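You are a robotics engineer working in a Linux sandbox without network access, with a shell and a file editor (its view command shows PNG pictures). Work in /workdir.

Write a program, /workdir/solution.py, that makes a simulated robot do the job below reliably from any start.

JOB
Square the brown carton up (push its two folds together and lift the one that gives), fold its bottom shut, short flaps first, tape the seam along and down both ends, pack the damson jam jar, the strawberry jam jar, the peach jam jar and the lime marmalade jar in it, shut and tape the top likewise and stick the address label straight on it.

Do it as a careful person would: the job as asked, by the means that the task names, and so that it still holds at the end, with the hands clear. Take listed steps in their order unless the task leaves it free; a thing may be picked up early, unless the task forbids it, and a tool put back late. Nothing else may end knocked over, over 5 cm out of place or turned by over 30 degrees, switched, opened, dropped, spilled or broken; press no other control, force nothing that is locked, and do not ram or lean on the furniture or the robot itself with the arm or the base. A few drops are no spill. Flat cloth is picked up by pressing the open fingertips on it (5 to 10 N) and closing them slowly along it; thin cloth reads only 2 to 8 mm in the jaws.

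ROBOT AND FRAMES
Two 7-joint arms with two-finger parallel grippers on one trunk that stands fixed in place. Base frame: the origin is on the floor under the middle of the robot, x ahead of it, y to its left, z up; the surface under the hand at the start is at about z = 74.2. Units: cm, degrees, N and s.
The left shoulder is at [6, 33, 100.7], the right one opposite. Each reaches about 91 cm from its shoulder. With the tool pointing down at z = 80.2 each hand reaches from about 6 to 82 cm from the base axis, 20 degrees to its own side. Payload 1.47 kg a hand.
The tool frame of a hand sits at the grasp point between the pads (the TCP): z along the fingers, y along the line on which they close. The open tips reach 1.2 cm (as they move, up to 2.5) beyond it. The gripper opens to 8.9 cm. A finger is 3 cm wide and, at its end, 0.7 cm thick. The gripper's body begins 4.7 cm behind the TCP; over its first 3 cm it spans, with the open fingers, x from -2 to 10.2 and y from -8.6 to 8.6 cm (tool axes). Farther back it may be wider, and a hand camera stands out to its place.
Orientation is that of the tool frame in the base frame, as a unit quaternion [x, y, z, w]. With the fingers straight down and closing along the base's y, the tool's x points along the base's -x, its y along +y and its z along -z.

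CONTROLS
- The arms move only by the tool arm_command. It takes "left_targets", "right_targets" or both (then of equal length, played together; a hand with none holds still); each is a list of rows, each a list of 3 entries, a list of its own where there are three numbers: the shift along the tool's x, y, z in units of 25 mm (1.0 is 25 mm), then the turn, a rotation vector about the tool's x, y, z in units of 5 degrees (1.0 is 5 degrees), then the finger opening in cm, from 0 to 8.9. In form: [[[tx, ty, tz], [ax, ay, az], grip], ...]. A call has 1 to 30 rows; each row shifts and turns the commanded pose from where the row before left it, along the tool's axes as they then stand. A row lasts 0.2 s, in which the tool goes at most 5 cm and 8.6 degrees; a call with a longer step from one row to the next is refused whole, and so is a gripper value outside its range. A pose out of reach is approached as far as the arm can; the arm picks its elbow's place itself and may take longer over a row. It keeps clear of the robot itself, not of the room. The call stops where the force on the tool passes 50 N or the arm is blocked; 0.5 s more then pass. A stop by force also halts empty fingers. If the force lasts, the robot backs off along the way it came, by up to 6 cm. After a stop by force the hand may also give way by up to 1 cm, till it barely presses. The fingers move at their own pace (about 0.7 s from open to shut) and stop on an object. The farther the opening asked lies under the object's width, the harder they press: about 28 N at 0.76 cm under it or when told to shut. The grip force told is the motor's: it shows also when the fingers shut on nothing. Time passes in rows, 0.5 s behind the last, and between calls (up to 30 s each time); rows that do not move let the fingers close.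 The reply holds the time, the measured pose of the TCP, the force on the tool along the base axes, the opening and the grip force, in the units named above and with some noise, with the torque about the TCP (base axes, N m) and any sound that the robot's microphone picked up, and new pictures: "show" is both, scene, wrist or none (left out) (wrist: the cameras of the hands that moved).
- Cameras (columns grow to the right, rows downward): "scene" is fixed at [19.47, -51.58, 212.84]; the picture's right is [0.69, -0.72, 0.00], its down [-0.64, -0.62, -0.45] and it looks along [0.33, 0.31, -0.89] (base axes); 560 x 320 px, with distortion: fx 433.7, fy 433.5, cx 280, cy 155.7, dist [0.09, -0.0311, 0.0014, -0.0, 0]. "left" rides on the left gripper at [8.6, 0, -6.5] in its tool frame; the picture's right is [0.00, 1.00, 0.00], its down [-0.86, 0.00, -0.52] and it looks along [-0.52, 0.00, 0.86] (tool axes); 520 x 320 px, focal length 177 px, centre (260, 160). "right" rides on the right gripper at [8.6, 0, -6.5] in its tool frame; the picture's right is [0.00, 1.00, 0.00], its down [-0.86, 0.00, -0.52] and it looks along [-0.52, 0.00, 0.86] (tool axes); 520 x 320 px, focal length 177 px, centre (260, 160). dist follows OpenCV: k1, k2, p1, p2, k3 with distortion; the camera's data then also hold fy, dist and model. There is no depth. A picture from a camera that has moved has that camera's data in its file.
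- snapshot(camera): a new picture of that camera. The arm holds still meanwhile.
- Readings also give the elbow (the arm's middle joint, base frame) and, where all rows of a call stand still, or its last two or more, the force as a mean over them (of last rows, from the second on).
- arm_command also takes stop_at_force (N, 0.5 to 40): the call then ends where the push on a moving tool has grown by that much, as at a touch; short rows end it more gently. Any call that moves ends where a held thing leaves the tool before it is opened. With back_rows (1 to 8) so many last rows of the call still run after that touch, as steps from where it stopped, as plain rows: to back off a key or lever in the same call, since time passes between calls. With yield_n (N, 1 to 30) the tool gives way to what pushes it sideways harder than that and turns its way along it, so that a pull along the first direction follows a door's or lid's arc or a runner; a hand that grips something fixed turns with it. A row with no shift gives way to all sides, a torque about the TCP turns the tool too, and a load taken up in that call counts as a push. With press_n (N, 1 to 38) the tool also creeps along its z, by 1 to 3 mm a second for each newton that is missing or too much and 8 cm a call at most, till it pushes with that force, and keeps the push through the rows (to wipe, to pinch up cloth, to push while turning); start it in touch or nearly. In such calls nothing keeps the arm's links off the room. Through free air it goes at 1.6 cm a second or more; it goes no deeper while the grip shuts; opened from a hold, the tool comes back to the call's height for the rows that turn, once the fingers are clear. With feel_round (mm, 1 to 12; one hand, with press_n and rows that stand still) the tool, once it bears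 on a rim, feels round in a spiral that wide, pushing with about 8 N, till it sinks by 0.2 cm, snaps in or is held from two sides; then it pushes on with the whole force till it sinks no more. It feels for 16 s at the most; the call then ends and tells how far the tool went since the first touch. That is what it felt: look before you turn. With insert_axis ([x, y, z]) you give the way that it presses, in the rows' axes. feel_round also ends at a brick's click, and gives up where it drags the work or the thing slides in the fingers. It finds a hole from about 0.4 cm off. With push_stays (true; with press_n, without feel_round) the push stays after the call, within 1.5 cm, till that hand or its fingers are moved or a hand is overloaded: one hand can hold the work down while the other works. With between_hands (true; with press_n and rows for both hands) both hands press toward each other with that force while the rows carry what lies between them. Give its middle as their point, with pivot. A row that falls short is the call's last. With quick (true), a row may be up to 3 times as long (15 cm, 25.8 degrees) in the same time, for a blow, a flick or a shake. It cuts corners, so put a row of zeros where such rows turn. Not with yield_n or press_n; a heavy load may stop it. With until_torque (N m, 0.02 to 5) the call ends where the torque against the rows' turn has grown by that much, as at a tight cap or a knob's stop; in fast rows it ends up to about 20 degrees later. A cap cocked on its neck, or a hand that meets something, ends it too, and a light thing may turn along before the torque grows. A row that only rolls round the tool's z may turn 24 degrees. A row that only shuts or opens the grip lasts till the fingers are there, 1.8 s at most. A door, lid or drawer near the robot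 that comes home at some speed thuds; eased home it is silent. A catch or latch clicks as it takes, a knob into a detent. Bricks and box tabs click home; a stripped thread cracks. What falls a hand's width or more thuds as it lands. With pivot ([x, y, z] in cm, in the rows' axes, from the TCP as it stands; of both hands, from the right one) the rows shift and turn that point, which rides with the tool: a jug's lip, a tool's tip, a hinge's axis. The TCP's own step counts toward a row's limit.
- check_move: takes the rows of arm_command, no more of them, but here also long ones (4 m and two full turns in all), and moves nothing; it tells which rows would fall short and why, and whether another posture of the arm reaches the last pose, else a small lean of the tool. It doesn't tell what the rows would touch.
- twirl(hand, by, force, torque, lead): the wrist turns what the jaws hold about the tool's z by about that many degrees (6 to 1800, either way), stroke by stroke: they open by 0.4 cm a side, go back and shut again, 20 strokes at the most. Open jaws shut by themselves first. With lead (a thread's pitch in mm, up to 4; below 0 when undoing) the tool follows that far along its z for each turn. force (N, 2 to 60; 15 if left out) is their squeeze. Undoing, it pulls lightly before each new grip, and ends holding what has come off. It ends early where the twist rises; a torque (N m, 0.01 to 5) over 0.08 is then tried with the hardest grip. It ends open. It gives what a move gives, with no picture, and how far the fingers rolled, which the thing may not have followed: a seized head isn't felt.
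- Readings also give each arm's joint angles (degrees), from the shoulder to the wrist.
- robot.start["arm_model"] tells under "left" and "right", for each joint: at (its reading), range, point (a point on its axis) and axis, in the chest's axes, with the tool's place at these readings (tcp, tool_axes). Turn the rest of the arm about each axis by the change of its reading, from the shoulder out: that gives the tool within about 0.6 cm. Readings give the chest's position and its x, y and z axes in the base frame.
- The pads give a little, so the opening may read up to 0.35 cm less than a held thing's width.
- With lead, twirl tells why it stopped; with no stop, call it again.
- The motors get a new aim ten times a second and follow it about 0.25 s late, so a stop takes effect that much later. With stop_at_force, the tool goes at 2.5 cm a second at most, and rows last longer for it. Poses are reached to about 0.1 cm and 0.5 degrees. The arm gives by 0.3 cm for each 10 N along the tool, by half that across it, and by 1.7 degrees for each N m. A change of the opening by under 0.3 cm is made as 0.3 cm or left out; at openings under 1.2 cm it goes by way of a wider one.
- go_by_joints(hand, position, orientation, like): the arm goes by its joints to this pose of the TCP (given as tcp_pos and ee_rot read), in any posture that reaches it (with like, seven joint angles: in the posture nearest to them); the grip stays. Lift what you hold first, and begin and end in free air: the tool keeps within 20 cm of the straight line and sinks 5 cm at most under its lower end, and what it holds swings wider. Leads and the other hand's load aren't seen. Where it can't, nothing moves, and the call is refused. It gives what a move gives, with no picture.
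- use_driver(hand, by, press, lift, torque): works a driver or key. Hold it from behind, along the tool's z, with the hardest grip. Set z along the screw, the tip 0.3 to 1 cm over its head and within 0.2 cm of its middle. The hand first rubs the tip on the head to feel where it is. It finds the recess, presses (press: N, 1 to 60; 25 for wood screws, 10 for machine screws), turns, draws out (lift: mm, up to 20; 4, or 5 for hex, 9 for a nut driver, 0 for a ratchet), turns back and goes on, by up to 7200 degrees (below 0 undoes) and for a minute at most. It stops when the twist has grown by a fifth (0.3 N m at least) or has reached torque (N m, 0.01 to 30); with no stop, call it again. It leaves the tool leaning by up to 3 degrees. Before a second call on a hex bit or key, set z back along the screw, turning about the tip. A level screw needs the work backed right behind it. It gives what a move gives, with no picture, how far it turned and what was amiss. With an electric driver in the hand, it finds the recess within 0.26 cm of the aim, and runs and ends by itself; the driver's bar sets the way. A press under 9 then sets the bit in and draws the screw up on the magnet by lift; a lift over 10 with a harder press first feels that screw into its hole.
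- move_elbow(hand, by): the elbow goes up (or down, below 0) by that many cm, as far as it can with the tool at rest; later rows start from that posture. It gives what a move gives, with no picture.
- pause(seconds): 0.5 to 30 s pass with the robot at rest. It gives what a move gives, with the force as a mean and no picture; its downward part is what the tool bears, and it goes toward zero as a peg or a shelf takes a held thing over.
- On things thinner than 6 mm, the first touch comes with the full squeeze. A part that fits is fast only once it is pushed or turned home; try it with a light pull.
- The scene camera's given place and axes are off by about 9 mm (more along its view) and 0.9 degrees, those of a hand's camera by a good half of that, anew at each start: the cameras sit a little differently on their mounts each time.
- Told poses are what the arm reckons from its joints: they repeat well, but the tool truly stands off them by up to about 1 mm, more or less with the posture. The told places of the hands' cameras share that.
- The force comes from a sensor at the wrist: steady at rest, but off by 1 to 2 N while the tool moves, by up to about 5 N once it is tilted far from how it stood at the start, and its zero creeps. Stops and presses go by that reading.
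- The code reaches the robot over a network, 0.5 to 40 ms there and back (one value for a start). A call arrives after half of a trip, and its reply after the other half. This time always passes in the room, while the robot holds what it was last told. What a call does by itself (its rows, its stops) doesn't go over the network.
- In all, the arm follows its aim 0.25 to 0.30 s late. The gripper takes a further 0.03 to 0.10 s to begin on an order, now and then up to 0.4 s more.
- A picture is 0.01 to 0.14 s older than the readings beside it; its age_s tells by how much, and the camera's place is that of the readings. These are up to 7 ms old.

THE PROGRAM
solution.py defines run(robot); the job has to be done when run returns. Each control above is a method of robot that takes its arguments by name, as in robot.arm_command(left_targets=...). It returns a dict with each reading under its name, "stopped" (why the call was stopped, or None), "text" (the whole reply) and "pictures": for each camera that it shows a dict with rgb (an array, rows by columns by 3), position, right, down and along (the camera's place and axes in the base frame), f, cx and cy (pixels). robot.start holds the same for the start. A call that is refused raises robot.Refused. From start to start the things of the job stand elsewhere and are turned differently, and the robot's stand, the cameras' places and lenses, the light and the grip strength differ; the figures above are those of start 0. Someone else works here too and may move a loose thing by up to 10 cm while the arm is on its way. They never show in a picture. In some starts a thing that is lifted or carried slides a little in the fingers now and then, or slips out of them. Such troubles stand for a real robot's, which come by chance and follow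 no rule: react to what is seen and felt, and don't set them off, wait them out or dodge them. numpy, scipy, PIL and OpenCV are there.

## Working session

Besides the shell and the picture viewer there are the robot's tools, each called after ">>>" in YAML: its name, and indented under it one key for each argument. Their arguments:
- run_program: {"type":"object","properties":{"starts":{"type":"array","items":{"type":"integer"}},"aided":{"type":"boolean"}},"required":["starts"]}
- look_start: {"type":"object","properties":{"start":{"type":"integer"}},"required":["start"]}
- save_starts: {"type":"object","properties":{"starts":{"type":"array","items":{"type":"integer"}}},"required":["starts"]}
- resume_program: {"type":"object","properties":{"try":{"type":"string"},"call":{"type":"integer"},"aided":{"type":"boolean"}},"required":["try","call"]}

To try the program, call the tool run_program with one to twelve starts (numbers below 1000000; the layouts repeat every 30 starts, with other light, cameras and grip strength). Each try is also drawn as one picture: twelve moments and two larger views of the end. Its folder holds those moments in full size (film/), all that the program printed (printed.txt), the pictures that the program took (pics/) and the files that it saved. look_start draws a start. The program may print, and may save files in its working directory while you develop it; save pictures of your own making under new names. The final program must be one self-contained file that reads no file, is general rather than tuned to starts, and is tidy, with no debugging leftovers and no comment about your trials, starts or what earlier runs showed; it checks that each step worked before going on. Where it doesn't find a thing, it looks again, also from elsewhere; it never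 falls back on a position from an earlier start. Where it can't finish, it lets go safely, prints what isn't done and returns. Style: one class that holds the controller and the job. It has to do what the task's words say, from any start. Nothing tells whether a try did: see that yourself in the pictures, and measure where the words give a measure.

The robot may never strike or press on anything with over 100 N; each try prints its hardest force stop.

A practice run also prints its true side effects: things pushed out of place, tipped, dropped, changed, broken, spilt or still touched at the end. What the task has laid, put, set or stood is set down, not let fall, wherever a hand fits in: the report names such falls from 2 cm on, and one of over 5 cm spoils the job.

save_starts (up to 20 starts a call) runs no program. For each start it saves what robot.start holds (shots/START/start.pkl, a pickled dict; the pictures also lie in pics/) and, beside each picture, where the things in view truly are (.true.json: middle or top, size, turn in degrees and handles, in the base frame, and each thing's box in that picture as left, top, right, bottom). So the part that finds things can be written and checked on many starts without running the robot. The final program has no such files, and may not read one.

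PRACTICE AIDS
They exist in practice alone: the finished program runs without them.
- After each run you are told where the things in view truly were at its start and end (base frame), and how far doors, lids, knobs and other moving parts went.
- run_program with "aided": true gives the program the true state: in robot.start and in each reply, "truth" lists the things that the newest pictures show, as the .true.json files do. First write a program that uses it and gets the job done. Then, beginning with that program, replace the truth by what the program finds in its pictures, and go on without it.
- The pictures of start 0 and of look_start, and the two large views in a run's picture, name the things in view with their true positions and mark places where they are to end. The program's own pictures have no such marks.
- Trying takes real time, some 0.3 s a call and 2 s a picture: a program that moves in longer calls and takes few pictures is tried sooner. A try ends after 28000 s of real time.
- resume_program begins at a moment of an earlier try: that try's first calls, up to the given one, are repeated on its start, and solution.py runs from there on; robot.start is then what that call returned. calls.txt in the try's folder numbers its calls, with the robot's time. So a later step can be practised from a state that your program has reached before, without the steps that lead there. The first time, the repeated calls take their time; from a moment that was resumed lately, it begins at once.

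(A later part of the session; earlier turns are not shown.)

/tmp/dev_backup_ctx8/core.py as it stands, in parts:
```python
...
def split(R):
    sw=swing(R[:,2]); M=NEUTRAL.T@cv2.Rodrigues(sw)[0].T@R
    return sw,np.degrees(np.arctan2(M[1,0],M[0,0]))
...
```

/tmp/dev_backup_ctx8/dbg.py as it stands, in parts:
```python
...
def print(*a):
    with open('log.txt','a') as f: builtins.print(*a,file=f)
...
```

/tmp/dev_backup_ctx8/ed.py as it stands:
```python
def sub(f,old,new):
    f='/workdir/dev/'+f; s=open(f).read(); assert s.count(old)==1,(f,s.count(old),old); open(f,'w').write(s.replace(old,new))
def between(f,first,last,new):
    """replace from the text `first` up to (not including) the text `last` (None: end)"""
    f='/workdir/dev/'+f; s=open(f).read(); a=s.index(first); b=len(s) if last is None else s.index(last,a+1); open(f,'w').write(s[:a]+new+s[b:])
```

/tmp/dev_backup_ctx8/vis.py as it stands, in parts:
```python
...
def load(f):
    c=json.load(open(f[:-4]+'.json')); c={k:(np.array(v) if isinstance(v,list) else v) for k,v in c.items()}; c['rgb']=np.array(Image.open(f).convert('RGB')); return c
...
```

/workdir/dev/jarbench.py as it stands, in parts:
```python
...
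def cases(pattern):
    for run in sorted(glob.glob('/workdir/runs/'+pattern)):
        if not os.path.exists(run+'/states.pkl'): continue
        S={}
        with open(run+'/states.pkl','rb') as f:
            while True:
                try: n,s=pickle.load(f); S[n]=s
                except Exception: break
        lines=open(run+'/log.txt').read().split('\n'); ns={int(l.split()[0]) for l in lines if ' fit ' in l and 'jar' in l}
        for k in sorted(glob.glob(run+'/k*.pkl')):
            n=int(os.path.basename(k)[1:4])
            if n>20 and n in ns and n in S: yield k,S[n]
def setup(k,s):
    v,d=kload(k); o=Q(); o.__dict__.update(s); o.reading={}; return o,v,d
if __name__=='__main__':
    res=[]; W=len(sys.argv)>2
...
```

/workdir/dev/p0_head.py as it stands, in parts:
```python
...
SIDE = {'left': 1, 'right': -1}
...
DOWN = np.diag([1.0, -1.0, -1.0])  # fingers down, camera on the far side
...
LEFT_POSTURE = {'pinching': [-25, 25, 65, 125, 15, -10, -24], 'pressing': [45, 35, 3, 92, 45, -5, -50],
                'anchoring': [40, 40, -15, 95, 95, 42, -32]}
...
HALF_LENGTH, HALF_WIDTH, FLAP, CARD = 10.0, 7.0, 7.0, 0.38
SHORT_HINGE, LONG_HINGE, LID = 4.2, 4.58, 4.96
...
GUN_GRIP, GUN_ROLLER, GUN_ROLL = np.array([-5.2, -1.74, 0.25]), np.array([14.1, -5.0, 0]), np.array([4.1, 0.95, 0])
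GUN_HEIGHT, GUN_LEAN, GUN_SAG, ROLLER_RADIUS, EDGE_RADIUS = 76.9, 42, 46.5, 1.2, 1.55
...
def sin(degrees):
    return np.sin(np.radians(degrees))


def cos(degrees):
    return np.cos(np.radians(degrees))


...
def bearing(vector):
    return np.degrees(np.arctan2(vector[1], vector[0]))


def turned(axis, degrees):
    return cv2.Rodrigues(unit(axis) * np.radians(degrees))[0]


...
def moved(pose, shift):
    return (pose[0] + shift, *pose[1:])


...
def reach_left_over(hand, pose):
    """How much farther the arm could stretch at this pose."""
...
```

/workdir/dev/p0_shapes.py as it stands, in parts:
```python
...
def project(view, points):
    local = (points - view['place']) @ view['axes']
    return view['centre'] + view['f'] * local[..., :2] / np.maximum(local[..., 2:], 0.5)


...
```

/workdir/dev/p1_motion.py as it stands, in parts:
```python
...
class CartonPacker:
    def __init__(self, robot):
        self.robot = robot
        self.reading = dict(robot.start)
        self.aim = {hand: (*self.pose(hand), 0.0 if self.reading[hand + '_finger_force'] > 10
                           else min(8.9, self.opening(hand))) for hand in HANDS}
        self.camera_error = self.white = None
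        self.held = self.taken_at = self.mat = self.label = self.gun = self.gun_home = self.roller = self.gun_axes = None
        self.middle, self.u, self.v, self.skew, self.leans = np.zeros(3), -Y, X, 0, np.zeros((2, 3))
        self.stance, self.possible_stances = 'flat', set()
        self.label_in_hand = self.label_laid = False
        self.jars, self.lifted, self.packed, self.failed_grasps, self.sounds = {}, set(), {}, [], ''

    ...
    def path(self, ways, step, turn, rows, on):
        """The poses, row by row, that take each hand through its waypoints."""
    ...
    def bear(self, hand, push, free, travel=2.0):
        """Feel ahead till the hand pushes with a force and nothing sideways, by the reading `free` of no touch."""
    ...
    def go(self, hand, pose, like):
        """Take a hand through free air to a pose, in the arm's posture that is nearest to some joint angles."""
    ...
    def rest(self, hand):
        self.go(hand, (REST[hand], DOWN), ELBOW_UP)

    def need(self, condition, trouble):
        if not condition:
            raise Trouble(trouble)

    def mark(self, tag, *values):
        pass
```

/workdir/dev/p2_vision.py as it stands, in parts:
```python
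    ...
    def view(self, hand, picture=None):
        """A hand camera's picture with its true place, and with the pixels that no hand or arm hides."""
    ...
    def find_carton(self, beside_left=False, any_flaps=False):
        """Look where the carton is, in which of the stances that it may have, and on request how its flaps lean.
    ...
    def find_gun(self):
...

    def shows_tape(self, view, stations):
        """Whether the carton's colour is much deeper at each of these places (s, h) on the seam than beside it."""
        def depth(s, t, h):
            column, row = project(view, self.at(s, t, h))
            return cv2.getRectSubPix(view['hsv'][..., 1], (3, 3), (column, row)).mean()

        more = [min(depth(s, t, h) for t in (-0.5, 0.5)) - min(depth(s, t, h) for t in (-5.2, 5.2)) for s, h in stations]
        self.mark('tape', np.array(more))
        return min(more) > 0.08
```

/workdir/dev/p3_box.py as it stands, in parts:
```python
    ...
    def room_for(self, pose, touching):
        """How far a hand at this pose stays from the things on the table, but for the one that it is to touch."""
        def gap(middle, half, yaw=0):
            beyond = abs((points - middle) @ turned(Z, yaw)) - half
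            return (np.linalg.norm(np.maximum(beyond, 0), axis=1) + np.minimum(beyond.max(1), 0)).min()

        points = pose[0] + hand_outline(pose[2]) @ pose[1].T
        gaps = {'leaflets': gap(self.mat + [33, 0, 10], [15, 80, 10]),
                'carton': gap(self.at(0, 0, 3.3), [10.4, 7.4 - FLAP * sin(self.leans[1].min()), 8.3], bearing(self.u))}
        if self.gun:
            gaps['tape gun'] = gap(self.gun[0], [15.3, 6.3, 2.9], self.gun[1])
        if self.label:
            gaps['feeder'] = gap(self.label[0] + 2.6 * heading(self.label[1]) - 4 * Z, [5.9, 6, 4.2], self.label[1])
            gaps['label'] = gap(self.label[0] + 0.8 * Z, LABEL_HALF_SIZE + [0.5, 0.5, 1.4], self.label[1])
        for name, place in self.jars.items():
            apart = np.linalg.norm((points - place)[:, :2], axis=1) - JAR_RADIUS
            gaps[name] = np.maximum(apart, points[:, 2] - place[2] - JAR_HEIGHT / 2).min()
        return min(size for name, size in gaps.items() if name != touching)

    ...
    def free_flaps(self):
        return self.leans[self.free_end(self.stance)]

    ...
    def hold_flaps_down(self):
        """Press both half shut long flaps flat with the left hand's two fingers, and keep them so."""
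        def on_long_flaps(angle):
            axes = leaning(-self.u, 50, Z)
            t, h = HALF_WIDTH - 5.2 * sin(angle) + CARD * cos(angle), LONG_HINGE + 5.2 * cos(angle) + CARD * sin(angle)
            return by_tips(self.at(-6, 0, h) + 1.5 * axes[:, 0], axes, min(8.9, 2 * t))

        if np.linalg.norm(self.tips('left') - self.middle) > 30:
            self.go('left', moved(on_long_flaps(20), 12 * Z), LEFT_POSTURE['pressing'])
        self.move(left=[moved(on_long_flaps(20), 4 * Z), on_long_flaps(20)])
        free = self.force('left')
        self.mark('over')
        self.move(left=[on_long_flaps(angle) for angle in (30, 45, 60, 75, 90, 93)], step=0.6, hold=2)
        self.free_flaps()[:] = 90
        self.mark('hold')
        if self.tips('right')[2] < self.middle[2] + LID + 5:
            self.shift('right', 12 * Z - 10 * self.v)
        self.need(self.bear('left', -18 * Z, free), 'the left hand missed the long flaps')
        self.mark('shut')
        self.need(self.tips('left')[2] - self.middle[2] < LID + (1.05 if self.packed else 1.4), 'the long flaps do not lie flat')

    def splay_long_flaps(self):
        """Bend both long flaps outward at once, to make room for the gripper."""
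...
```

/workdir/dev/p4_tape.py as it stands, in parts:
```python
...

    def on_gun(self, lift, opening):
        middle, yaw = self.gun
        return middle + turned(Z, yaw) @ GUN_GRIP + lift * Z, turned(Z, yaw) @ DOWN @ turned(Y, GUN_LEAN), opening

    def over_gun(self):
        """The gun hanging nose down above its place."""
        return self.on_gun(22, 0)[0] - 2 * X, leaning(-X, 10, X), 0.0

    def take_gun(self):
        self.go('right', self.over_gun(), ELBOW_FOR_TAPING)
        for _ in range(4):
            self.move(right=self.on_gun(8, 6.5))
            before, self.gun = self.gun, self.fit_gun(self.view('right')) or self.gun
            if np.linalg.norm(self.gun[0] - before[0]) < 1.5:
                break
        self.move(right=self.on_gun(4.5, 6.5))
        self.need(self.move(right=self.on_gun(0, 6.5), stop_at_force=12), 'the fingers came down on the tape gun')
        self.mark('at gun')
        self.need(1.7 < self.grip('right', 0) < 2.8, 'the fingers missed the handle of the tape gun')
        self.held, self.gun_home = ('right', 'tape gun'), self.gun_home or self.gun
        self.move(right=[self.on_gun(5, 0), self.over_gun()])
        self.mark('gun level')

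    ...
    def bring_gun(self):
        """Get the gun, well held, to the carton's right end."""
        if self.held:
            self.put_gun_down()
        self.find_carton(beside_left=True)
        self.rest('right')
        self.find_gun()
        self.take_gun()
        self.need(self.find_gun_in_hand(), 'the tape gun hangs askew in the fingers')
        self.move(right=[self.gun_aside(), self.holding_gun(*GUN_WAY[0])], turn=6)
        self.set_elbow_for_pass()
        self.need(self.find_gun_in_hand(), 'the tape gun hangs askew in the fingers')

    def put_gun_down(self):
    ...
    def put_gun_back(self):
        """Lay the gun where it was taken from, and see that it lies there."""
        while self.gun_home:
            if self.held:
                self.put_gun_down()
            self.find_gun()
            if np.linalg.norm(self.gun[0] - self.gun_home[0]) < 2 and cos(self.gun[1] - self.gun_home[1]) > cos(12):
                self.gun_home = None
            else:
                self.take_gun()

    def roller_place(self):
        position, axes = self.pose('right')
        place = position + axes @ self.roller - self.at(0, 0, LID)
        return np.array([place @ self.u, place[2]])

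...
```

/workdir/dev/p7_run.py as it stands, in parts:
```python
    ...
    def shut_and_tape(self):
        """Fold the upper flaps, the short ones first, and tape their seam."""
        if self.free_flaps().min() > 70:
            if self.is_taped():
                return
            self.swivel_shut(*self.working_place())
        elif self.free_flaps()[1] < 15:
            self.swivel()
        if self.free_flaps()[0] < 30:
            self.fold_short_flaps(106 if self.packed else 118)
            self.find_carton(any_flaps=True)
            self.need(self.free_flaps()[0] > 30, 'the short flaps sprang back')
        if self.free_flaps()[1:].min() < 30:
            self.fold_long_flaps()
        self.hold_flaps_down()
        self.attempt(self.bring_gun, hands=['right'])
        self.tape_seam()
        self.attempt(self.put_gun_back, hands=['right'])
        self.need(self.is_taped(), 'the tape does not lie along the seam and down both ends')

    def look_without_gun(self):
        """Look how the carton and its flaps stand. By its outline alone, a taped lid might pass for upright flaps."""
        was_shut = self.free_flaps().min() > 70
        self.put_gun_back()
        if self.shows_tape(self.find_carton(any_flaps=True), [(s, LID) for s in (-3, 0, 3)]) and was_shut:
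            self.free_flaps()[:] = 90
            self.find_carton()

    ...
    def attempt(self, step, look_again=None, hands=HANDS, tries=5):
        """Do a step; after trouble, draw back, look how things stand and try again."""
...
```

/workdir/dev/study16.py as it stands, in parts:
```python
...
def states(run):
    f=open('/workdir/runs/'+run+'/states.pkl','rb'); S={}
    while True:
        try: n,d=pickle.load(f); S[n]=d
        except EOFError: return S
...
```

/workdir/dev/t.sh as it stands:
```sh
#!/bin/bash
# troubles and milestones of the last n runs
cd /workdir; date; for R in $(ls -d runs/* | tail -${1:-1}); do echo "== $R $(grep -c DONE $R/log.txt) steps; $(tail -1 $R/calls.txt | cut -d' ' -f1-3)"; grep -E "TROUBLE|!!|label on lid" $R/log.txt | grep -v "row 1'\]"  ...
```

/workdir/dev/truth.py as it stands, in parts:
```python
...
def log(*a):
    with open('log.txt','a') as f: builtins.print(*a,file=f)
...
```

View /workdir/v/a.png

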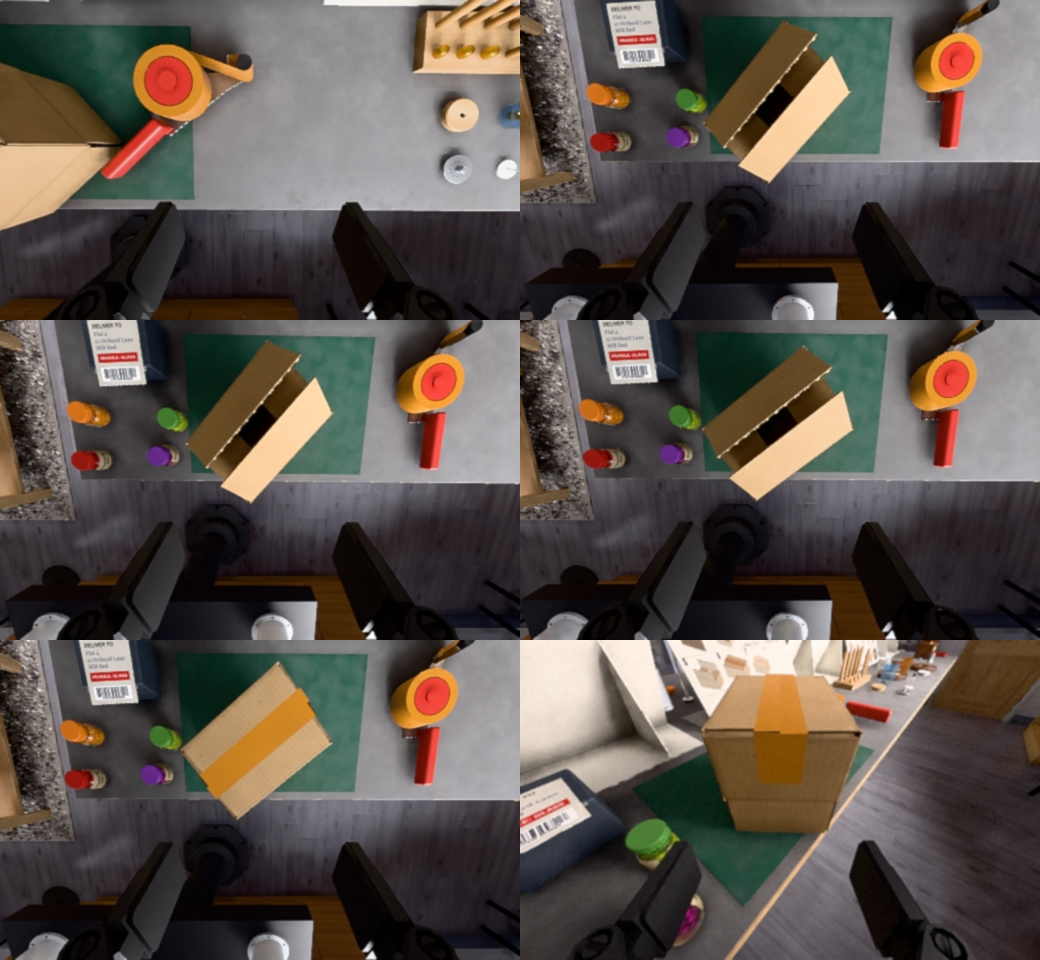

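```bash
cd /workdir && for r in 066_start88 075_start167; do grep -B4 -A8 "gun slipped" runs/$r/log.txt | sed -E 's/ L\[.*//; s/; the commanded pose is now the measured one//' | cut -c1-200; echo; done; cat > dev/tapebench.py <<'E'
exec(open('/workdir/dev/jarbench.py').read().split("if __name__")[0])
res=[]
for run in sorted(glob.glob('/workdir/runs/'+sys.argv[1])):
    if not os.path.exists(run+'/states.pkl'): continue
    S={}
    with open(run+'/states.pkl','rb') as f:
        while True:
            try: n,s=pickle.load(f); S[n]=s
            except Exception: break
    ks={int(os.path.basename(k)[1:4]):k for k in glob.glob(run+'/k*.pkl')}
    for l in open(run+'/log.txt'):
        w=l.split()
        if len(w)>2 and w[1]=='tape' and w[2].startswith('['):
            n=int(w[0]); old=np.array(l[l.index('[')+1:l.index(']')].split(),float)
            if n not in S: continue
            k=ks[max(m for m in ks if m<=n)]
            o,v,d=setup(k,S[n]); near=np.linalg.norm((v['place']-o.middle)[:2])<12
            if len(old)==7: st=[(s,LID) for s in range(-9,10,3)]
            elif near or n-max(m for m in ks if m<=n)>2: continue
            else: st=[(-SIDE[d['hand']]*(HALF_LENGTH+CARD),LID-x) for x in (1,2,3)]
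            def at(s,t,h,c):
                col,row=project(v,o.at(s,t,h)); return cv2.getRectSubPix(v['hsv'][...,c],(3,3),(col,row)).mean()
            sat=[min(at(s,t,h,1) for t in(-.5,.5))-min(at(s,t,h,1) for t in(-5.2,5.2)) for s,h in st]
            val=[min(at(s,t,h,2) for t in(-.5,.5))/min(at(s,t,h,2) for t in(-5.2,5.2)) for s,h in st]
            res.append((min(val),min(sat),min(old),len(st),k[14:]))
print(len(res))
for r in sorted(res)[:14]: print('%.2f %.2f %.2f %d %s'%r)
print('by saturation')
for r in sorted(res,key=lambda r:r[1])[:16]: print('%.2f %.2f %.2f %d %s'%r)
E
python3 dev/tapebench.py '07*'
```

```text
  !! 189 go_by_joints the robot refused a move (it found no way there; nothing moved)
  !! 191 go_by_joints the robot refused a move (it found no way there; nothing moved)
  !! 194 go_by_joints the robot refused a move (it found no way there; nothing moved)
  !! 197 stopped in row 3 (right hand): the held thing left the tool [] [[-7, -29, 1, 119, 0, 90, -6], [-48, 34, 17, 89, 11, 35, -45]]
197 TROUBLE the tape gun slipped out of the fingers
  !! 203 stopped in row 4 (right hand): the force on the tool passed its limit at 57 N (the readings are from after the [] [[-7, -29, 1, 119, 0, 90, -6], [-62, 47, 36, 97, 24, 6, -71]]
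203 TROUBLE hard stop
  !! 209 stopped in row 5 (right hand): the force on the tool passed its limit at 57 N (the readings are from after the [] [[-7, -29, 1, 119, 0, 90, -6], [-63, 49, 37, 97, 24, 6, -72]]
209 TROUBLE hard stop
  !! 214 stopped in row 6 (right hand): the force on the tool passed its limit at 50 N (the readings are from after the [] [[-7, -29, 1, 119, 0, 90, -6], [-61, 46, 34, 97, 24, 10, -68]]
214 TROUBLE hard stop
214 TROUBLE hard stop
222 carton fit on flaps [ 64.71 -29.63 -46.09  -1.96  90.    90.    90.  ] 0.97

483 off wall
484 cut
      ft=90.2 lt=89.9 bat=90.1 rt=89.9 lw=89.4 rw=89.4 baw=90.6 | bc[0.3,7.2,-0.3] lmj[5.2,-2.6,-1.2] lw[-9.8,0.0,-0.3] rw[10.5,0.0,-0.3] baw[0.4,-7.1,-0.2] None
  !! 491 stopped in row 28 (right hand): the held thing left the tool [] [[-8, -29, 1, 119, 1, 90, -6], [-30, 9, -1, 102, 6, 59, -34]]
491 TROUBLE the tape gun slipped out of the fingers
497 gun fit [ 52.3  -62.5   13.42] 0.77
499 gun fit [ 52.39 -62.6   14.1 ] 0.85
503 gun fit [ 52.32 -62.61  13.73] 0.92
505 at gun
507 gun level
510 gun down
516 gun fit [ 61.99 -58.2    4.37] 0.87
518 carton fit upright [ 61.63 -21.48 -41.93  -0.04  90.    90.    90.  ] 0.97

222
0.05 0.17 0.17 7 076_start178/k255_right.pkl
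0.08 0.27 0.26 7 076_start178/k313_right.pkl
0.92 0.09 0.09 3 071_start57/k208_left.pkl
0.93 0.01 0.01 3 075_start162/k533_left.pkl
0.96 0.51 0.51 3 075_start152/k539_left.pkl
0.97 0.00 0.00 3 075_start162/k510_left.pkl
0.99 0.48 0.47 3 075_start157/k512_left.pkl
1.00 0.52 0.51 3 075_start158/k555_left.pkl
1.00 0.00 0.00 3 076_start178/k257_right.pkl
1.00 0.38 0.38 7 071_start46/k516_right.pkl
1.00 0.42 0.43 7 075_start154/k506_right.pkl
1.00 0.30 0.30 7 074_start125/k490_right.pkl
1.01 0.45 0.46 7 075_start162/k504_right.pkl
1.01 0.30 0.30 7 075_start157/k506_right.pkl
by saturation
0.97 0.00 0.00 3 075_start162/k510_left.pkl
1.00 0.00 0.00 3 076_start178/k257_right.pkl
1.02 0.00 0.00 3 076_start178/k315_right.pkl
0.93 0.01 0.01 3 075_start162/k533_left.pkl
0.92 0.09 0.09 3 071_start57/k208_left.pkl
1.22 0.14 0.13 3 076_start164/k222_right.pkl
1.25 0.14 0.14 3 075_start164/k219_right.pkl
1.17 0.14 0.14 3 076_start164/k514_right.pkl
0.05 0.17 0.17 7 076_start178/k255_right.pkl
1.12 0.17 0.17 3 071_start57/k204_right.pkl
1.16 0.17 0.17 3 075_start164/k555_right.pkl
1.39 0.18 0.19 3 075_start158/k551_right.pkl
1.19 0.21 0.22 3 076_start171/k556_right.pkl
1.21 0.22 0.22 3 075_start162/k506_right.pkl
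1.22 0.22 0.22 3 075_start162/k207_right.pkl
1.16 0.22 0.23 3 075_start162/k643_right.pkl
```

```bash
cd /workdir && python3 - <<'E'
exec(open('/workdir/dev/ed.py').read())
between('p2_vision.py','    def shows_tape(',None,'''    def shows_tape(self, view, stations):
        """Whether the colour at each of these places (s, h) on the seam is much deeper than beside it, and not dark as in a gap."""
        def least(offset, s, h):
            spots = project(view, np.array([self.at(s, t, h) for t in (-offset, offset)]))
            return np.min([cv2.getRectSubPix(view['hsv'], (3, 3), spot).mean((0, 1)) for spot in spots], axis=0)

        seam, beside = (np.array([least(offset, *station) for station in stations]) for offset in (0.5, 5.2))
        self.mark('tape', (seam - beside)[:, 1], (seam / beside)[:, 2].min())
        return all(seam[:, 1] > beside[:, 1] + 0.08) and all(seam[:, 2] > 0.7 * beside[:, 2])
''')
sub('p3_box.py',"""        gaps = {'leaflets': gap(self.mat + [33, 0, 10], [15, 80, 10]),
                'carton': gap(self.at(0, 0, 3.3), [10.4, 7.4 - FLAP * sin(self.leans[1].min()), 8.3], bearing(self.u))}""",
"""        lean = self.free_flaps().min()
        top, width = LID + FLAP * (lean < 70), HALF_WIDTH + CARD + FLAP * sin(max(0, -lean))
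        gaps = {'leaflets': gap(self.mat + [33, 0, 10], [15, 80, 10]),
                'carton': gap(self.at(0, 0, top - 12), [HALF_LENGTH + CARD, width, 12], bearing(self.u))}""")
sub('p3_box.py','''        """Press both half shut long flaps flat with the left hand's two fingers, and keep them so."""''',
'''        """Press both half shut long flaps flat with the left hand's two fingers. Gives its force reading of no touch."""''')
sub('p3_box.py',"""            self.go('left', moved(on_long_flaps(20), 12 * Z), LEFT_POSTURE['pressing'])""",
"""            self.rest('right')
            self.go('left', moved(on_long_flaps(20), 12 * Z), LEFT_POSTURE['pressing'])""")
sub('p3_box.py',"""'the long flaps do not lie flat')
""","""'the long flaps do not lie flat')
        return free
""")
sub('p7_run.py',"""        self.hold_flaps_down()
        self.attempt(self.bring_gun, hands=['right'])
""","""        free = self.hold_flaps_down()
        self.attempt(self.bring_gun, hands=['right'])
        self.need(self.bear('left', -18 * Z, free), 'the left hand lost the long flaps')
""")
between('p4_tape.py','    def on_gun(','    def over_gun(','''    def on_gun(self, lift, opening, lean=None):
        middle, yaw = self.gun
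        axes = turned(Z, yaw) @ DOWN @ turned(Y, self.gun_lean if lean is None else lean)
        return middle + turned(Z, yaw) @ GUN_GRIP + lift * Z, axes, opening

''')
sub('p4_tape.py',"""    def take_gun(self):
""",'''    def take_gun(self):
        """Grip the gun by its handle and lift it. Where it has fallen close to something, the hand stands steeper."""
        def spare(lean):
            return min(self.room_for(self.on_gun(0, 6.5, lean), 'tape gun'), reach_left_over('right', self.on_gun(8, 6.5, lean)), 1.5)

        self.gun_lean = max((GUN_LEAN, 28, 14, 0), key=spare)
''')
sub('p4_tape.py',"""        if self.held:
            self.put_gun_down()
        self.find_carton(beside_left=True)""","""        self.put_gun_back()
        self.find_carton(beside_left=True)""")
between('p4_tape.py','        while self.gun_home:','    def roller_place','''        for _ in range(3 if self.gun_home else 0):
            if self.held:
                self.put_gun_down()
            self.find_gun()
            if np.linalg.norm(self.gun[0] - self.gun_home[0]) < 2 and cos(self.gun[1] - self.gun_home[1]) > cos(12):
                self.gun_home = None
                return
            self.take_gun()
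        self.need(not self.gun_home, 'the tape gun would not stay in its place')

''')
sub('p1_motion.py',"""        self.held = self.taken_at = self.mat = self.label = self.gun = self.gun_home = self.roller = self.gun_axes = None
""","""        self.held = self.taken_at = self.mat = self.label = None
        self.gun = self.gun_home = self.gun_lean = self.gun_axes = self.roller = None
""")
E
python3 - <<'E'
exec(open('/workdir/dev/jarbench.py').read().split("if __name__")[0])
S={}
with open('/workdir/runs/076_start178/states.pkl','rb') as f:
    while True:
        try: n,s=pickle.load(f); S[n]=s
        except Exception: break
for n in (130,151):
    o,v,d=setup('/workdir/runs/076_start178/k150_right.pkl',S[n]); print(o.gun,o.middle,o.u)
    for lean in (42,28,14,0): print(lean,o.room_for(o.on_gun(0,6.5,lean),'tape gun'),reach_left_over('right',o.on_gun(8,6.5,lean)))
o,v,d=setup('/workdir/runs/076_start178/k421_right.pkl',S[421]); print(o.shows_tape(v,[(s,LID) for s in range(-9,10,3)]),o.last)
o,v,d=setup('/workdir/runs/076_start178/k255_right.pkl',S[255]); print(o.shows_tape(v,[(s,LID) for s in range(-9,10,3)]),o.last)
E
dev/b.sh dev/x1.py
```

```text
(array([ 71.98, -67.61,  76.9 ]), np.float64(3.281147628227855)) [ 64.15 -29.87  85.78] [ 0.67 -0.74  0.  ]
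42 18.185882545837316 13.373178189122235
28 15.665907349188899 10.046884555030495
14 13.526945369783846 5.736169072188545
0 11.896069231865098 0.7834543998382344
(array([ 72.07, -51.29,  76.9 ]), np.float64(-46.6208566313955)) [ 64.08 -29.93  85.78] [ 0.66 -0.75  0.  ]
42 -1.2848121390258607 21.49474833505335
28 -1.0598685952066793 18.081825895934514
14 -0.9378359431366619 13.636016515907919
0 0.8848889560252582 8.541025051629731
True (array([0.44, 0.44, 0.43, 0.43, 0.42, 0.42, 0.42], dtype=float32), np.float32(1.0739454))
False (array([0.17, 0.58, 0.57, 0.64, 0.53, 0.57, 0.36], dtype=float32), np.float32(0.045781717))
```

>>> run_program:
  starts: [178,173,1018,1008,1038,183]
  aided: true

```text
start 178: the program ran to its end; ended at 1123 s after 591 calls; force stops 0; side effects: none; picture: runs/080_start178/film.png
truly, at the start (base frame, cm): damson jam jar middle [59.6, -5.8, 77.1], turned 28.0 degrees; brown carton inside top [62.8, -30.6, 81.5], turned -98.0 degrees; strawberry jam jar middle [58.4, 11.2, 77.1], turned -7.0 degrees; peach jam jar middle [68.8, 10.1, 77.1], turned -137.0 degrees; lime marmalade jar middle [67.8, -8.7, 77.1], turned -176.0 degrees; address label middle [79.4, -0.8, 81.5], turned -87.0 degrees; brown carton left bottom flap middle [59.5, -27.1, 75.0], turned to 0.0 degrees (shut 90.0, open 0.0); brown carton front bottom flap middle [58.7, -30.0, 74.4], turned to 0.0 degrees (shut 90.0, open 0.0); brown carton left wall middle [67.2, -28.1, 75.0], turned to 2.0 degrees (shut 90.0, open 0.0); brown carton back bottom flap middle [56.8, -43.9, 75.3], turned to 0.0 degrees (shut 90.0, open 0.0); brown carton back wall middle [64.8, -45.0, 75.3], turned to 178.0 degrees (shut 90.0, open 0.0); brown carton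 left top flap middle [74.9, -29.2, 75.0], turned to 0.0 degrees (shut 90.0, open 0.0); brown carton front top flap middle [74.8, -32.3, 74.4], turned to 0.0 degrees (shut 90.0, open 0.0); brown carton back top flap middle [72.9, -46.1, 75.3], turned to 0.0 degrees (shut 90.0, open 0.0)
truly, at the end (base frame, cm): brown carton middle [69.2, -20.8, 78.9], turned -47.0 degrees; address label middle [63.8, -25.7, 83.7], turned -137.0 degrees; brown carton back top flap middle [61.4, -28.2, 83.5], turned to 90.0 degrees (shut 90.0, open 0.0); brown carton left top flap middle [59.5, -20.9, 83.1], turned to 89.7 degrees (shut 90.0, open 0.0); brown carton back wall middle [58.8, -30.7, 78.9], turned to 90.5 degrees (shut 90.0, open 0.0); brown carton front top flap middle [66.6, -23.2, 83.5], turned to 90.0 degrees (shut 90.0, open 0.0); brown carton left wall middle [57.1, -18.3, 78.9], turned to 89.5 degrees (shut 90.0, open 0.0)
truly, parts that move: brown carton left bottom flap turns from 90 (shut) to 0 (open) degrees: 0 at the start, 0 to 103.4 on the way, 89.7 at the end; brown carton front bottom flap turns from 90 (shut) to 0 (open) degrees: 0 at the start, -0.1 to 90.3 on the way, 90 at the end; brown carton left wall turns from 90 (shut) to 0 (open) degrees: 2 at the start, 2 to 135 on the way, 89.5 at the end; brown carton back bottom flap turns from 90 (shut) to 0 (open) degrees: 0 at the start, -1.2 to 90.3 on the way, 90 at the end; brown carton back wall turns from 90 (shut) to 0 (open) degrees: 178 at the start, 45 to 178 on the way, 90.5 at the end; brown carton left top flap turns from 90 (shut) to 0 (open) degrees: 0 at the start, -3.7 to 90 on the way, 89.7 at the end; brown carton front top flap turns from 90 (shut) to 0 (open) degrees: 0 at the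 start, -62.9 to 90.3 on the way, 90 at the end; brown carton back top flap turns from 90 (shut) to 0 (open) degrees: 0 at the start, -60.6 to 90.3 on the way, 90 at the end

start 173: the program ran to its end; ended at 1089 s after 576 calls; force stops 0; side effects: none; picture: runs/080_start173/film.png
truly, at the start (base frame, cm): damson jam jar middle [52.1, 20.0, 77.1], turned 113.0 degrees; brown carton inside top [56.1, -11.3, 81.5], turned -109.0 degrees; strawberry jam jar middle [60.2, 9.1, 77.1], turned -101.0 degrees; peach jam jar middle [50.4, 8.8, 77.1], turned -55.0 degrees; lime marmalade jar middle [63.7, 23.5, 77.1], turned 173.0 degrees; address label middle [71.0, 13.0, 81.5], turned -90.0 degrees; brown carton left bottom flap middle [53.5, -7.2, 75.0], turned to 0.0 degrees (shut 90.0, open 0.0); brown carton front bottom flap middle [52.1, -9.9, 74.4], turned to 0.0 degrees (shut 90.0, open 0.0); brown carton back bottom flap middle [47.5, -23.2, 75.3], turned to 0.0 degrees (shut 90.0, open 0.0); brown carton right bottom flap middle [46.9, -26.1, 74.6], turned to -0.0 degrees (shut 90.0, open 0.0); brown carton left wall middle [60.8, -9.7, 75.0], turned to 2.0 degrees (shut 90.0, open 0.0); brown carton back wall middle [55.2, -25.8, 75.3], turned to 178.0 degrees (shut 90.0, open 0.0); brown carton left top flap middle [68.1, -12.3, 75.0], turned to 0.0 degrees (shut 90.0, open 0.0); brown carton front top flap middle [67.5, -15.2, 74.4], turned to 0.0 degrees (shut 90.0, open 0.0); brown carton back top flap middle [62.9, -28.5, 75.3], turned to 0.0 degrees (shut 90.0, open 0.0); label feeder middle [73.6, 13.0, 77.7], turned -90.0 degrees
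truly, at the end (base frame, cm): brown carton middle [64.8, -12.2, 78.9], turned -38.0 degrees; address label middle [60.3, -18.0, 83.7], turned -127.0 degrees; brown carton back top flap middle [58.5, -20.9, 83.5], turned to 90.0 degrees (shut 90.0, open 0.0); brown carton back wall middle [56.3, -23.7, 78.9], turned to 91.4 degrees (shut 90.0, open 0.0); brown carton left top flap middle [55.4, -13.8, 83.1], turned to 89.7 degrees (shut 90.0, open 0.0); brown carton right top flap middle [65.7, -22.1, 83.1], turned to 89.7 degrees (shut 90.0, open 0.0); brown carton front top flap middle [62.6, -15.0, 83.5], turned to 90.0 degrees (shut 90.0, open 0.0); brown carton left wall middle [52.5, -11.7, 78.9], turned to 88.6 degrees (shut 90.0, open 0.0); brown carton right wall middle [68.6, -24.2, 78.9], turned to 88.6 degrees (shut 90.0, open 0.0); red tape gun middle [62.9, -51.4, 76.9], turned -5.0 degrees
truly, parts that move: brown carton left bottom flap turns from 90 (shut) to 0 (open) degrees: 0 at the start, 0 to 100.2 on the way, 89.7 at the end; brown carton front bottom flap turns from 90 (shut) to 0 (open) degrees: 0 at the start, 0 to 90.3 on the way, 90 at the end; brown carton back bottom flap turns from 90 (shut) to 0 (open) degrees: 0 at the start, -0.6 to 90.3 on the way, 90 at the end; brown carton right bottom flap turns from 90 (shut) to 0 (open) degrees: -0 at the start, -0 to 111.5 on the way, 89.7 at the end; brown carton left wall turns from 90 (shut) to 0 (open) degrees: 2 at the start, 2 to 134.7 on the way, 88.6 at the end; brown carton back wall turns from 90 (shut) to 0 (open) degrees: 178 at the start, 45.3 to 178 on the way, 91.4 at the end; brown carton left top flap turns from 90 (shut) to 0 (open) degrees: 0 at the start, -2.6 to 90.4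 on the way, 89.7 at the end; brown carton front top flap turns from 90 (shut) to 0 (open) degrees: 0 at the start, -62.7 to 90.3 on the way, 90 at the end

start 1018: the program ran to its end; ended at 1181 s after 619 calls; force stops 0; side effects: none; picture: runs/080_start1018/film.png
truly, at the start (base frame, cm): brown carton middle [66.8, -31.1, 74.4], turned -98.0 degrees; damson jam jar middle [59.6, -5.8, 77.1], turned 28.0 degrees; brown carton inside top [62.8, -30.6, 81.5], turned -98.0 degrees; strawberry jam jar middle [58.4, 11.2, 77.1], turned -7.0 degrees; peach jam jar middle [68.8, 10.1, 77.1], turned -137.0 degrees; lime marmalade jar middle [67.8, -8.7, 77.1], turned -176.0 degrees; address label middle [79.4, -0.8, 81.5], turned -87.0 degrees; brown carton left bottom flap middle [59.5, -27.1, 75.0], turned to 0.0 degrees (shut 90.0, open 0.0); brown carton front bottom flap middle [58.7, -30.0, 74.4], turned to 0.0 degrees (shut 90.0, open 0.0); brown carton back bottom flap middle [56.8, -43.9, 75.3], turned to 0.0 degrees (shut 90.0, open 0.0); brown carton left wall middle [67.2, -28.1, 75.0], turned to 2.0 degrees (shut 90.0, open 0.0); brown carton back wall middle [64.8, -45.0, 75.3], turned to 178.0 degrees (shut 90.0, open 0.0); brown carton left top flap middle [74.9, -29.2, 75.0], turned to 0.0 degrees (shut 90.0, open 0.0); brown carton front top flap middle [74.8, -32.3, 74.4], turned to 0.0 degrees (shut 90.0, open 0.0); brown carton back top flap middle [72.9, -46.1, 75.3], turned to 0.0 degrees (shut 90.0, open 0.0)
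truly, at the end (base frame, cm): brown carton middle [69.0, -20.4, 78.9], turned -47.0 degrees; address label middle [63.3, -25.2, 83.7], turned -137.0 degrees; brown carton back top flap middle [61.1, -27.7, 83.5], turned to 90.0 degrees (shut 90.0, open 0.0); brown carton left top flap middle [59.2, -20.4, 83.1], turned to 89.7 degrees (shut 90.0, open 0.0); brown carton back wall middle [58.5, -30.2, 78.9], turned to 90.5 degrees (shut 90.0, open 0.0); brown carton right top flap middle [68.2, -30.1, 83.1], turned to 89.7 degrees (shut 90.0, open 0.0); brown carton front top flap middle [66.3, -22.8, 83.5], turned to 90.0 degrees (shut 90.0, open 0.0); brown carton left wall middle [56.8, -17.8, 78.9], turned to 89.5 degrees (shut 90.0, open 0.0); brown carton right wall middle [70.6, -32.8, 78.9], turned to 89.5 degrees (shut 90.0, open 0.0)
truly, parts that move: brown carton left bottom flap turns from 90 (shut) to 0 (open) degrees: 0 at the start, 0 to 100.4 on the way, 89.7 at the end; brown carton front bottom flap turns from 90 (shut) to 0 (open) degrees: 0 at the start, -0.4 to 90.3 on the way, 90 at the end; brown carton back bottom flap turns from 90 (shut) to 0 (open) degrees: 0 at the start, -3.4 to 90.3 on the way, 90 at the end; brown carton left wall turns from 90 (shut) to 0 (open) degrees: 2 at the start, 2 to 135 on the way, 89.5 at the end; brown carton back wall turns from 90 (shut) to 0 (open) degrees: 178 at the start, 45 to 178 on the way, 90.5 at the end; brown carton left top flap turns from 90 (shut) to 0 (open) degrees: 0 at the start, -2.6 to 90 on the way, 89.7 at the end; brown carton front top flap turns from 90 (shut) to 0 (open) degrees: 0 at the start, -62.6 to 90.3 on the way, 90 at the end; brown carton back top flap turns from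 90 (shut) to 0 (open) degrees: 0 at the start, -60.1 to 90.3 on the way, 90 at the end

start 1008: the program ran to its end; ended at 1231 s after 627 calls; force stops 0; side effects: none; picture: runs/080_start1008/film.png
truly, at the start (base frame, cm): damson jam jar middle [52.7, 1.9, 77.1], turned -3.0 degrees; brown carton inside top [62.9, -24.8, 81.5], turned -105.0 degrees; strawberry jam jar middle [60.8, -6.2, 77.1], turned 46.0 degrees; peach jam jar middle [53.0, -6.3, 77.1], turned 178.0 degrees; lime marmalade jar middle [59.8, 11.0, 77.1], turned 147.0 degrees; address label middle [71.2, 3.8, 81.5], turned -86.0 degrees; brown carton back bottom flap middle [55.1, -37.2, 75.3], turned to 0.0 degrees (shut 90.0, open 0.0); brown carton front bottom flap middle [58.9, -23.7, 74.4], turned to 0.0 degrees (shut 90.0, open 0.0); brown carton left bottom flap middle [60.0, -20.9, 75.0], turned to 0.0 degrees (shut 90.0, open 0.0); brown carton right bottom flap middle [54.7, -40.2, 74.6], turned to -0.0 degrees (shut 90.0, open 0.0); brown carton back wall middle [63.0, -39.3, 75.3], turned to 178.0 degrees (shut 90.0, open 0.0); brown carton left wall middle [67.5, -22.9, 75.0], turned to 2.0 degrees (shut 90.0, open 0.0); brown carton right wall middle [62.1, -42.2, 74.6], turned to 2.0 degrees (shut 90.0, open 0.0); brown carton left top flap middle [75.0, -25.0, 75.0], turned to 0.0 degrees (shut 90.0, open 0.0); brown carton back top flap middle [70.8, -41.5, 75.3], turned to 0.0 degrees (shut 90.0, open 0.0); brown carton front top flap middle [74.5, -28.0, 74.4], turned to 0.0 degrees (shut 90.0, open 0.0)
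truly, at the end (base frame, cm): brown carton middle [65.7, -20.5, 78.9], turned -47.0 degrees; address label middle [60.2, -25.5, 83.7], turned -137.0 degrees; brown carton back top flap middle [58.1, -28.1, 83.5], turned to 90.0 degrees (shut 90.0, open 0.0); brown carton left top flap middle [56.1, -20.6, 83.1], turned to 89.7 degrees (shut 90.0, open 0.0); brown carton right top flap middle [65.1, -30.4, 83.1], turned to 89.7 degrees (shut 90.0, open 0.0); brown carton back wall middle [55.5, -30.5, 78.9], turned to 91.5 degrees (shut 90.0, open 0.0); brown carton front top flap middle [63.1, -22.9, 83.5], turned to 90.0 degrees (shut 90.0, open 0.0); brown carton left wall middle [53.6, -18.1, 78.9], turned to 88.5 degrees (shut 90.0, open 0.0); brown carton right wall middle [67.5, -32.9, 78.9], turned to 88.5 degrees (shut 90.0, open 0.0)
truly, parts that move: brown carton back bottom flap turns from 90 (shut) to 0 (open) degrees: 0 at the start, -2 to 90.3 on the way, 90 at the end; brown carton front bottom flap turns from 90 (shut) to 0 (open) degrees: 0 at the start, -0.2 to 90.4 on the way, 90 at the end; brown carton left bottom flap turns from 90 (shut) to 0 (open) degrees: 0 at the start, 0 to 104.4 on the way, 89.7 at the end; brown carton right bottom flap turns from 90 (shut) to 0 (open) degrees: -0 at the start, -0 to 104.8 on the way, 89.7 at the end; brown carton back wall turns from 90 (shut) to 0 (open) degrees: 178 at the start, 45 to 178 on the way, 91.5 at the end; brown carton left wall turns from 90 (shut) to 0 (open) degrees: 2 at the start, 2 to 135 on the way, 88.5 at the end; brown carton right wall turns from 90 (shut) to 0 (open) degrees: 2 at the start, 2 to 135 on the way, 88.5 at the end; brown carton left top flap turns from 90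 (shut) to 0 (open) degrees: 0 at the start, -2.7 to 90 on the way, 89.7 at the end

start 1038: the program ran to its end; ended at 1076 s after 580 calls; force stops 0; side effects: none; picture: runs/080_start1038/film.png
truly, at the start (base frame, cm): damson jam jar middle [52.7, 1.9, 77.1], turned -3.0 degrees; brown carton inside top [62.9, -24.8, 81.5], turned -105.0 degrees; strawberry jam jar middle [60.8, -6.2, 77.1], turned 46.0 degrees; peach jam jar middle [53.0, -6.3, 77.1], turned 178.0 degrees; lime marmalade jar middle [59.8, 11.0, 77.1], turned 147.0 degrees; address label middle [71.2, 3.8, 81.5], turned -86.0 degrees; brown carton back bottom flap middle [55.1, -37.2, 75.3], turned to 0.0 degrees (shut 90.0, open 0.0); brown carton front bottom flap middle [58.9, -23.7, 74.4], turned to 0.0 degrees (shut 90.0, open 0.0); brown carton left bottom flap middle [60.0, -20.9, 75.0], turned to 0.0 degrees (shut 90.0, open 0.0); brown carton right bottom flap middle [54.7, -40.2, 74.6], turned to -0.0 degrees (shut 90.0, open 0.0); label feeder middle [73.8, 4.0, 77.7], turned -86.0 degrees; brown carton back wall middle [63.0, -39.3, 75.3], turned to 178.0 degrees (shut 90.0, open 0.0); brown carton left wall middle [67.5, -22.9, 75.0], turned to 2.0 degrees (shut 90.0, open 0.0)
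truly, at the end (base frame, cm): brown carton middle [66.3, -20.1, 78.9], turned -47.0 degrees; address label middle [61.0, -24.7, 83.7], turned -137.0 degrees; brown carton back top flap middle [58.6, -27.7, 83.5], turned to 90.0 degrees (shut 90.0, open 0.0); brown carton left top flap middle [56.7, -20.3, 83.1], turned to 89.7 degrees (shut 90.0, open 0.0); brown carton back wall middle [56.0, -30.1, 78.9], turned to 90.8 degrees (shut 90.0, open 0.0); brown carton right top flap middle [65.7, -30.0, 83.1], turned to 89.7 degrees (shut 90.0, open 0.0); brown carton front top flap middle [63.8, -22.6, 83.5], turned to 90.1 degrees (shut 90.0, open 0.0); brown carton left wall middle [54.2, -17.7, 78.9], turned to 89.2 degrees (shut 90.0, open 0.0)
truly, parts that move: brown carton back bottom flap turns from 90 (shut) to 0 (open) degrees: 0 at the start, 0 to 90.3 on the way, 90 at the end; brown carton front bottom flap turns from 90 (shut) to 0 (open) degrees: 0 at the start, -0.2 to 90.3 on the way, 90 at the end; brown carton left bottom flap turns from 90 (shut) to 0 (open) degrees: 0 at the start, 0 to 102.8 on the way, 89.7 at the end; brown carton right bottom flap turns from 90 (shut) to 0 (open) degrees: -0 at the start, -0 to 105.9 on the way, 89.7 at the end; brown carton back wall turns from 90 (shut) to 0 (open) degrees: 178 at the start, 45 to 178 on the way, 90.8 at the end; brown carton left wall turns from 90 (shut) to 0 (open) degrees: 2 at the start, 2 to 135 on the way, 89.2 at the end; brown carton left top flap turns from 90 (shut) to 0 (open) degrees: 0 at the start, -4.4 to 90 on the way, 89.7 at the end; brown carton front top flap turns from 90 (shut) to 0 (open) degrees: 0 at the start, -62.5 to 90.3 on the way, 90.1 at the end

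start 183: the program ran to its end; ended at 1080 s after 564 calls; force stops 0; side effects: none; picture: runs/080_start183/film.png
truly, at the start (base frame, cm): brown carton middle [65.1, -14.5, 74.4], turned -72.0 degrees; damson jam jar middle [44.9, 10.2, 77.1], turned -85.0 degrees; brown carton inside top [61.3, -15.7, 81.5], turned -72.0 degrees; strawberry jam jar middle [56.1, 5.8, 77.1], turned 152.0 degrees; peach jam jar middle [57.3, 18.6, 77.1], turned 33.0 degrees; lime marmalade jar middle [47.4, 21.1, 77.1], turned 178.0 degrees; address label middle [68.4, 7.0, 81.5], turned -92.0 degrees; brown carton left bottom flap middle [56.8, -14.0, 75.0], turned to 0.0 degrees (shut 90.0, open 0.0); brown carton front bottom flap middle [57.4, -17.0, 74.4], turned to 0.0 degrees (shut 90.0, open 0.0); brown carton back bottom flap middle [61.6, -30.3, 75.3], turned to 0.0 degrees (shut 90.0, open 0.0); label feeder middle [71.0, 7.0, 77.7], turned -92.0 degrees; brown carton left wall middle [64.2, -11.7, 75.0], turned to 2.0 degrees (shut 90.0, open 0.0); brown carton back wall middle [69.3, -27.9, 75.3], turned to 178.0 degrees (shut 90.0, open 0.0)
truly, at the end (base frame, cm): brown carton middle [66.3, -15.4, 78.9], turned -41.0 degrees; address label middle [61.5, -20.7, 83.7], turned -131.0 degrees; brown carton back top flap middle [59.4, -23.7, 83.5], turned to 90.0 degrees (shut 90.0, open 0.0); brown carton back wall middle [57.0, -26.4, 78.9], turned to 91.3 degrees (shut 90.0, open 0.0); brown carton left top flap middle [56.7, -16.5, 83.1], turned to 89.7 degrees (shut 90.0, open 0.0); brown carton right top flap middle [66.6, -25.3, 83.1], turned to 89.7 degrees (shut 90.0, open 0.0); brown carton front top flap middle [63.9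, -18.1, 83.5], turned to 90.0 degrees (shut 90.0, open 0.0); brown carton left wall middle [54.0, -14.2, 78.9], turned to 88.7 degrees (shut 90.0, open 0.0)
truly, parts that move: brown carton left bottom flap turns from 90 (shut) to 0 (open) degrees: 0 at the start, 0 to 102.6 on the way, 89.7 at the end; brown carton front bottom flap turns from 90 (shut) to 0 (open) degrees: 0 at the start, -0.5 to 90.3 on the way, 90 at the end; brown carton back bottom flap turns from 90 (shut) to 0 (open) degrees: 0 at the start, 0 to 90.3 on the way, 90 at the end; brown carton left wall turns from 90 (shut) to 0 (open) degrees: 2 at the start, 2 to 135 on the way, 88.7 at the end; brown carton back wall turns from 90 (shut) to 0 (open) degrees: 178 at the start, 45 to 178 on the way, 91.3 at the end; brown carton left top flap turns from 90 (shut) to 0 (open) degrees: 0 at the start, -3 to 90 on the way, 89.7 at the end; brown carton front top flap turns from 90 (shut) to 0 (open) degrees: 0 at the start, -62.6 to 90.3 on the way, 90 at the end; brown carton back top flap turns from 90 (shut) to 0 (open) degrees: 0 at the start, -60.1 to 90.3 on the way, 90 at the end
```

```bash
cd /workdir && dev/t.sh 6; grep -E "gun" runs/080_start178/log.txt | sed -E 's/ L\[.*//' | cut -c1-120 | head -20
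```

```text
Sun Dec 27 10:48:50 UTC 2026
== runs/080_start1008 13 steps; 626 1231.2 s
  !! 173 stopped in row 3 (left hand): the held thing left the tool [] [[43, 34, 6, 95, 16, 0, -14], [-25, -14, 23, 124, 47, 31, 97]]
414 TROUBLE the short flaps sprang back
  !! 501  ['left hand : row 13 (row 13: the arm is stretched; short by 2.7 cm and 0.0 degrees)'] [[15, 87, 99, 26, 126, -51, -156], [11, -11, -3, 134, 56, 15, 87]]
  !! 543 go_by_joints the robot refused a move (it found no way there; nothing moved)
622 label on lid [-0.26 -0.28] -1.04
== runs/080_start1018 13 steps; 619 1180.7 s
451 TROUBLE the tape gun hangs askew in the fingers
614 label on lid [-0.19 -0.29] -0.12
== runs/080_start1038 13 steps; 579 1075.8 s
  !! 498 go_by_joints the robot refused a move (it found no way there; nothing moved)
575 label on lid [-0.33  0.15] -1.18
== runs/080_start173 13 steps; 575 1089.3 s
  !! 494 go_by_joints the robot refused a move (it found no way there; nothing moved)
571 label on lid [-0.13 -0.2 ] 0.27
== runs/080_start178 13 steps; 591 1122.9 s
369 TROUBLE a jar did not get down to its place
586 label on lid [-0.18 -0.13] -0.2
== runs/080_start183 13 steps; 564 1079.7 s
559 label on lid [-0.22  0.08] 0.03
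22 gun fit [ 71.96 -67.7    2.45] 0.87
125 gun fit [ 71.92 -67.69   3.03] 0.88
129 gun fit [ 71.72 -67.72   2.96] 0.94
131 at gun
133 gun level
134 gun in hand [46.73  0.32  0.24] 0.97
138 gun in hand [47.27  0.16  0.38] 0.99
209 gun down
215 gun fit [ 73.11 -67.72   2.62] 0.9
445 gun fit [ 72.99 -67.73   2.41] 0.88
449 gun fit [ 72.9  -67.73   2.53] 0.94
451 at gun
453 gun level
454 gun in hand [48.37  0.15 -0.06] 0.97
458 gun in hand [48.94  0.11 -0.03] 0.99
520 gun down
526 gun fit [ 73.32 -67.88   2.08] 0.88
```

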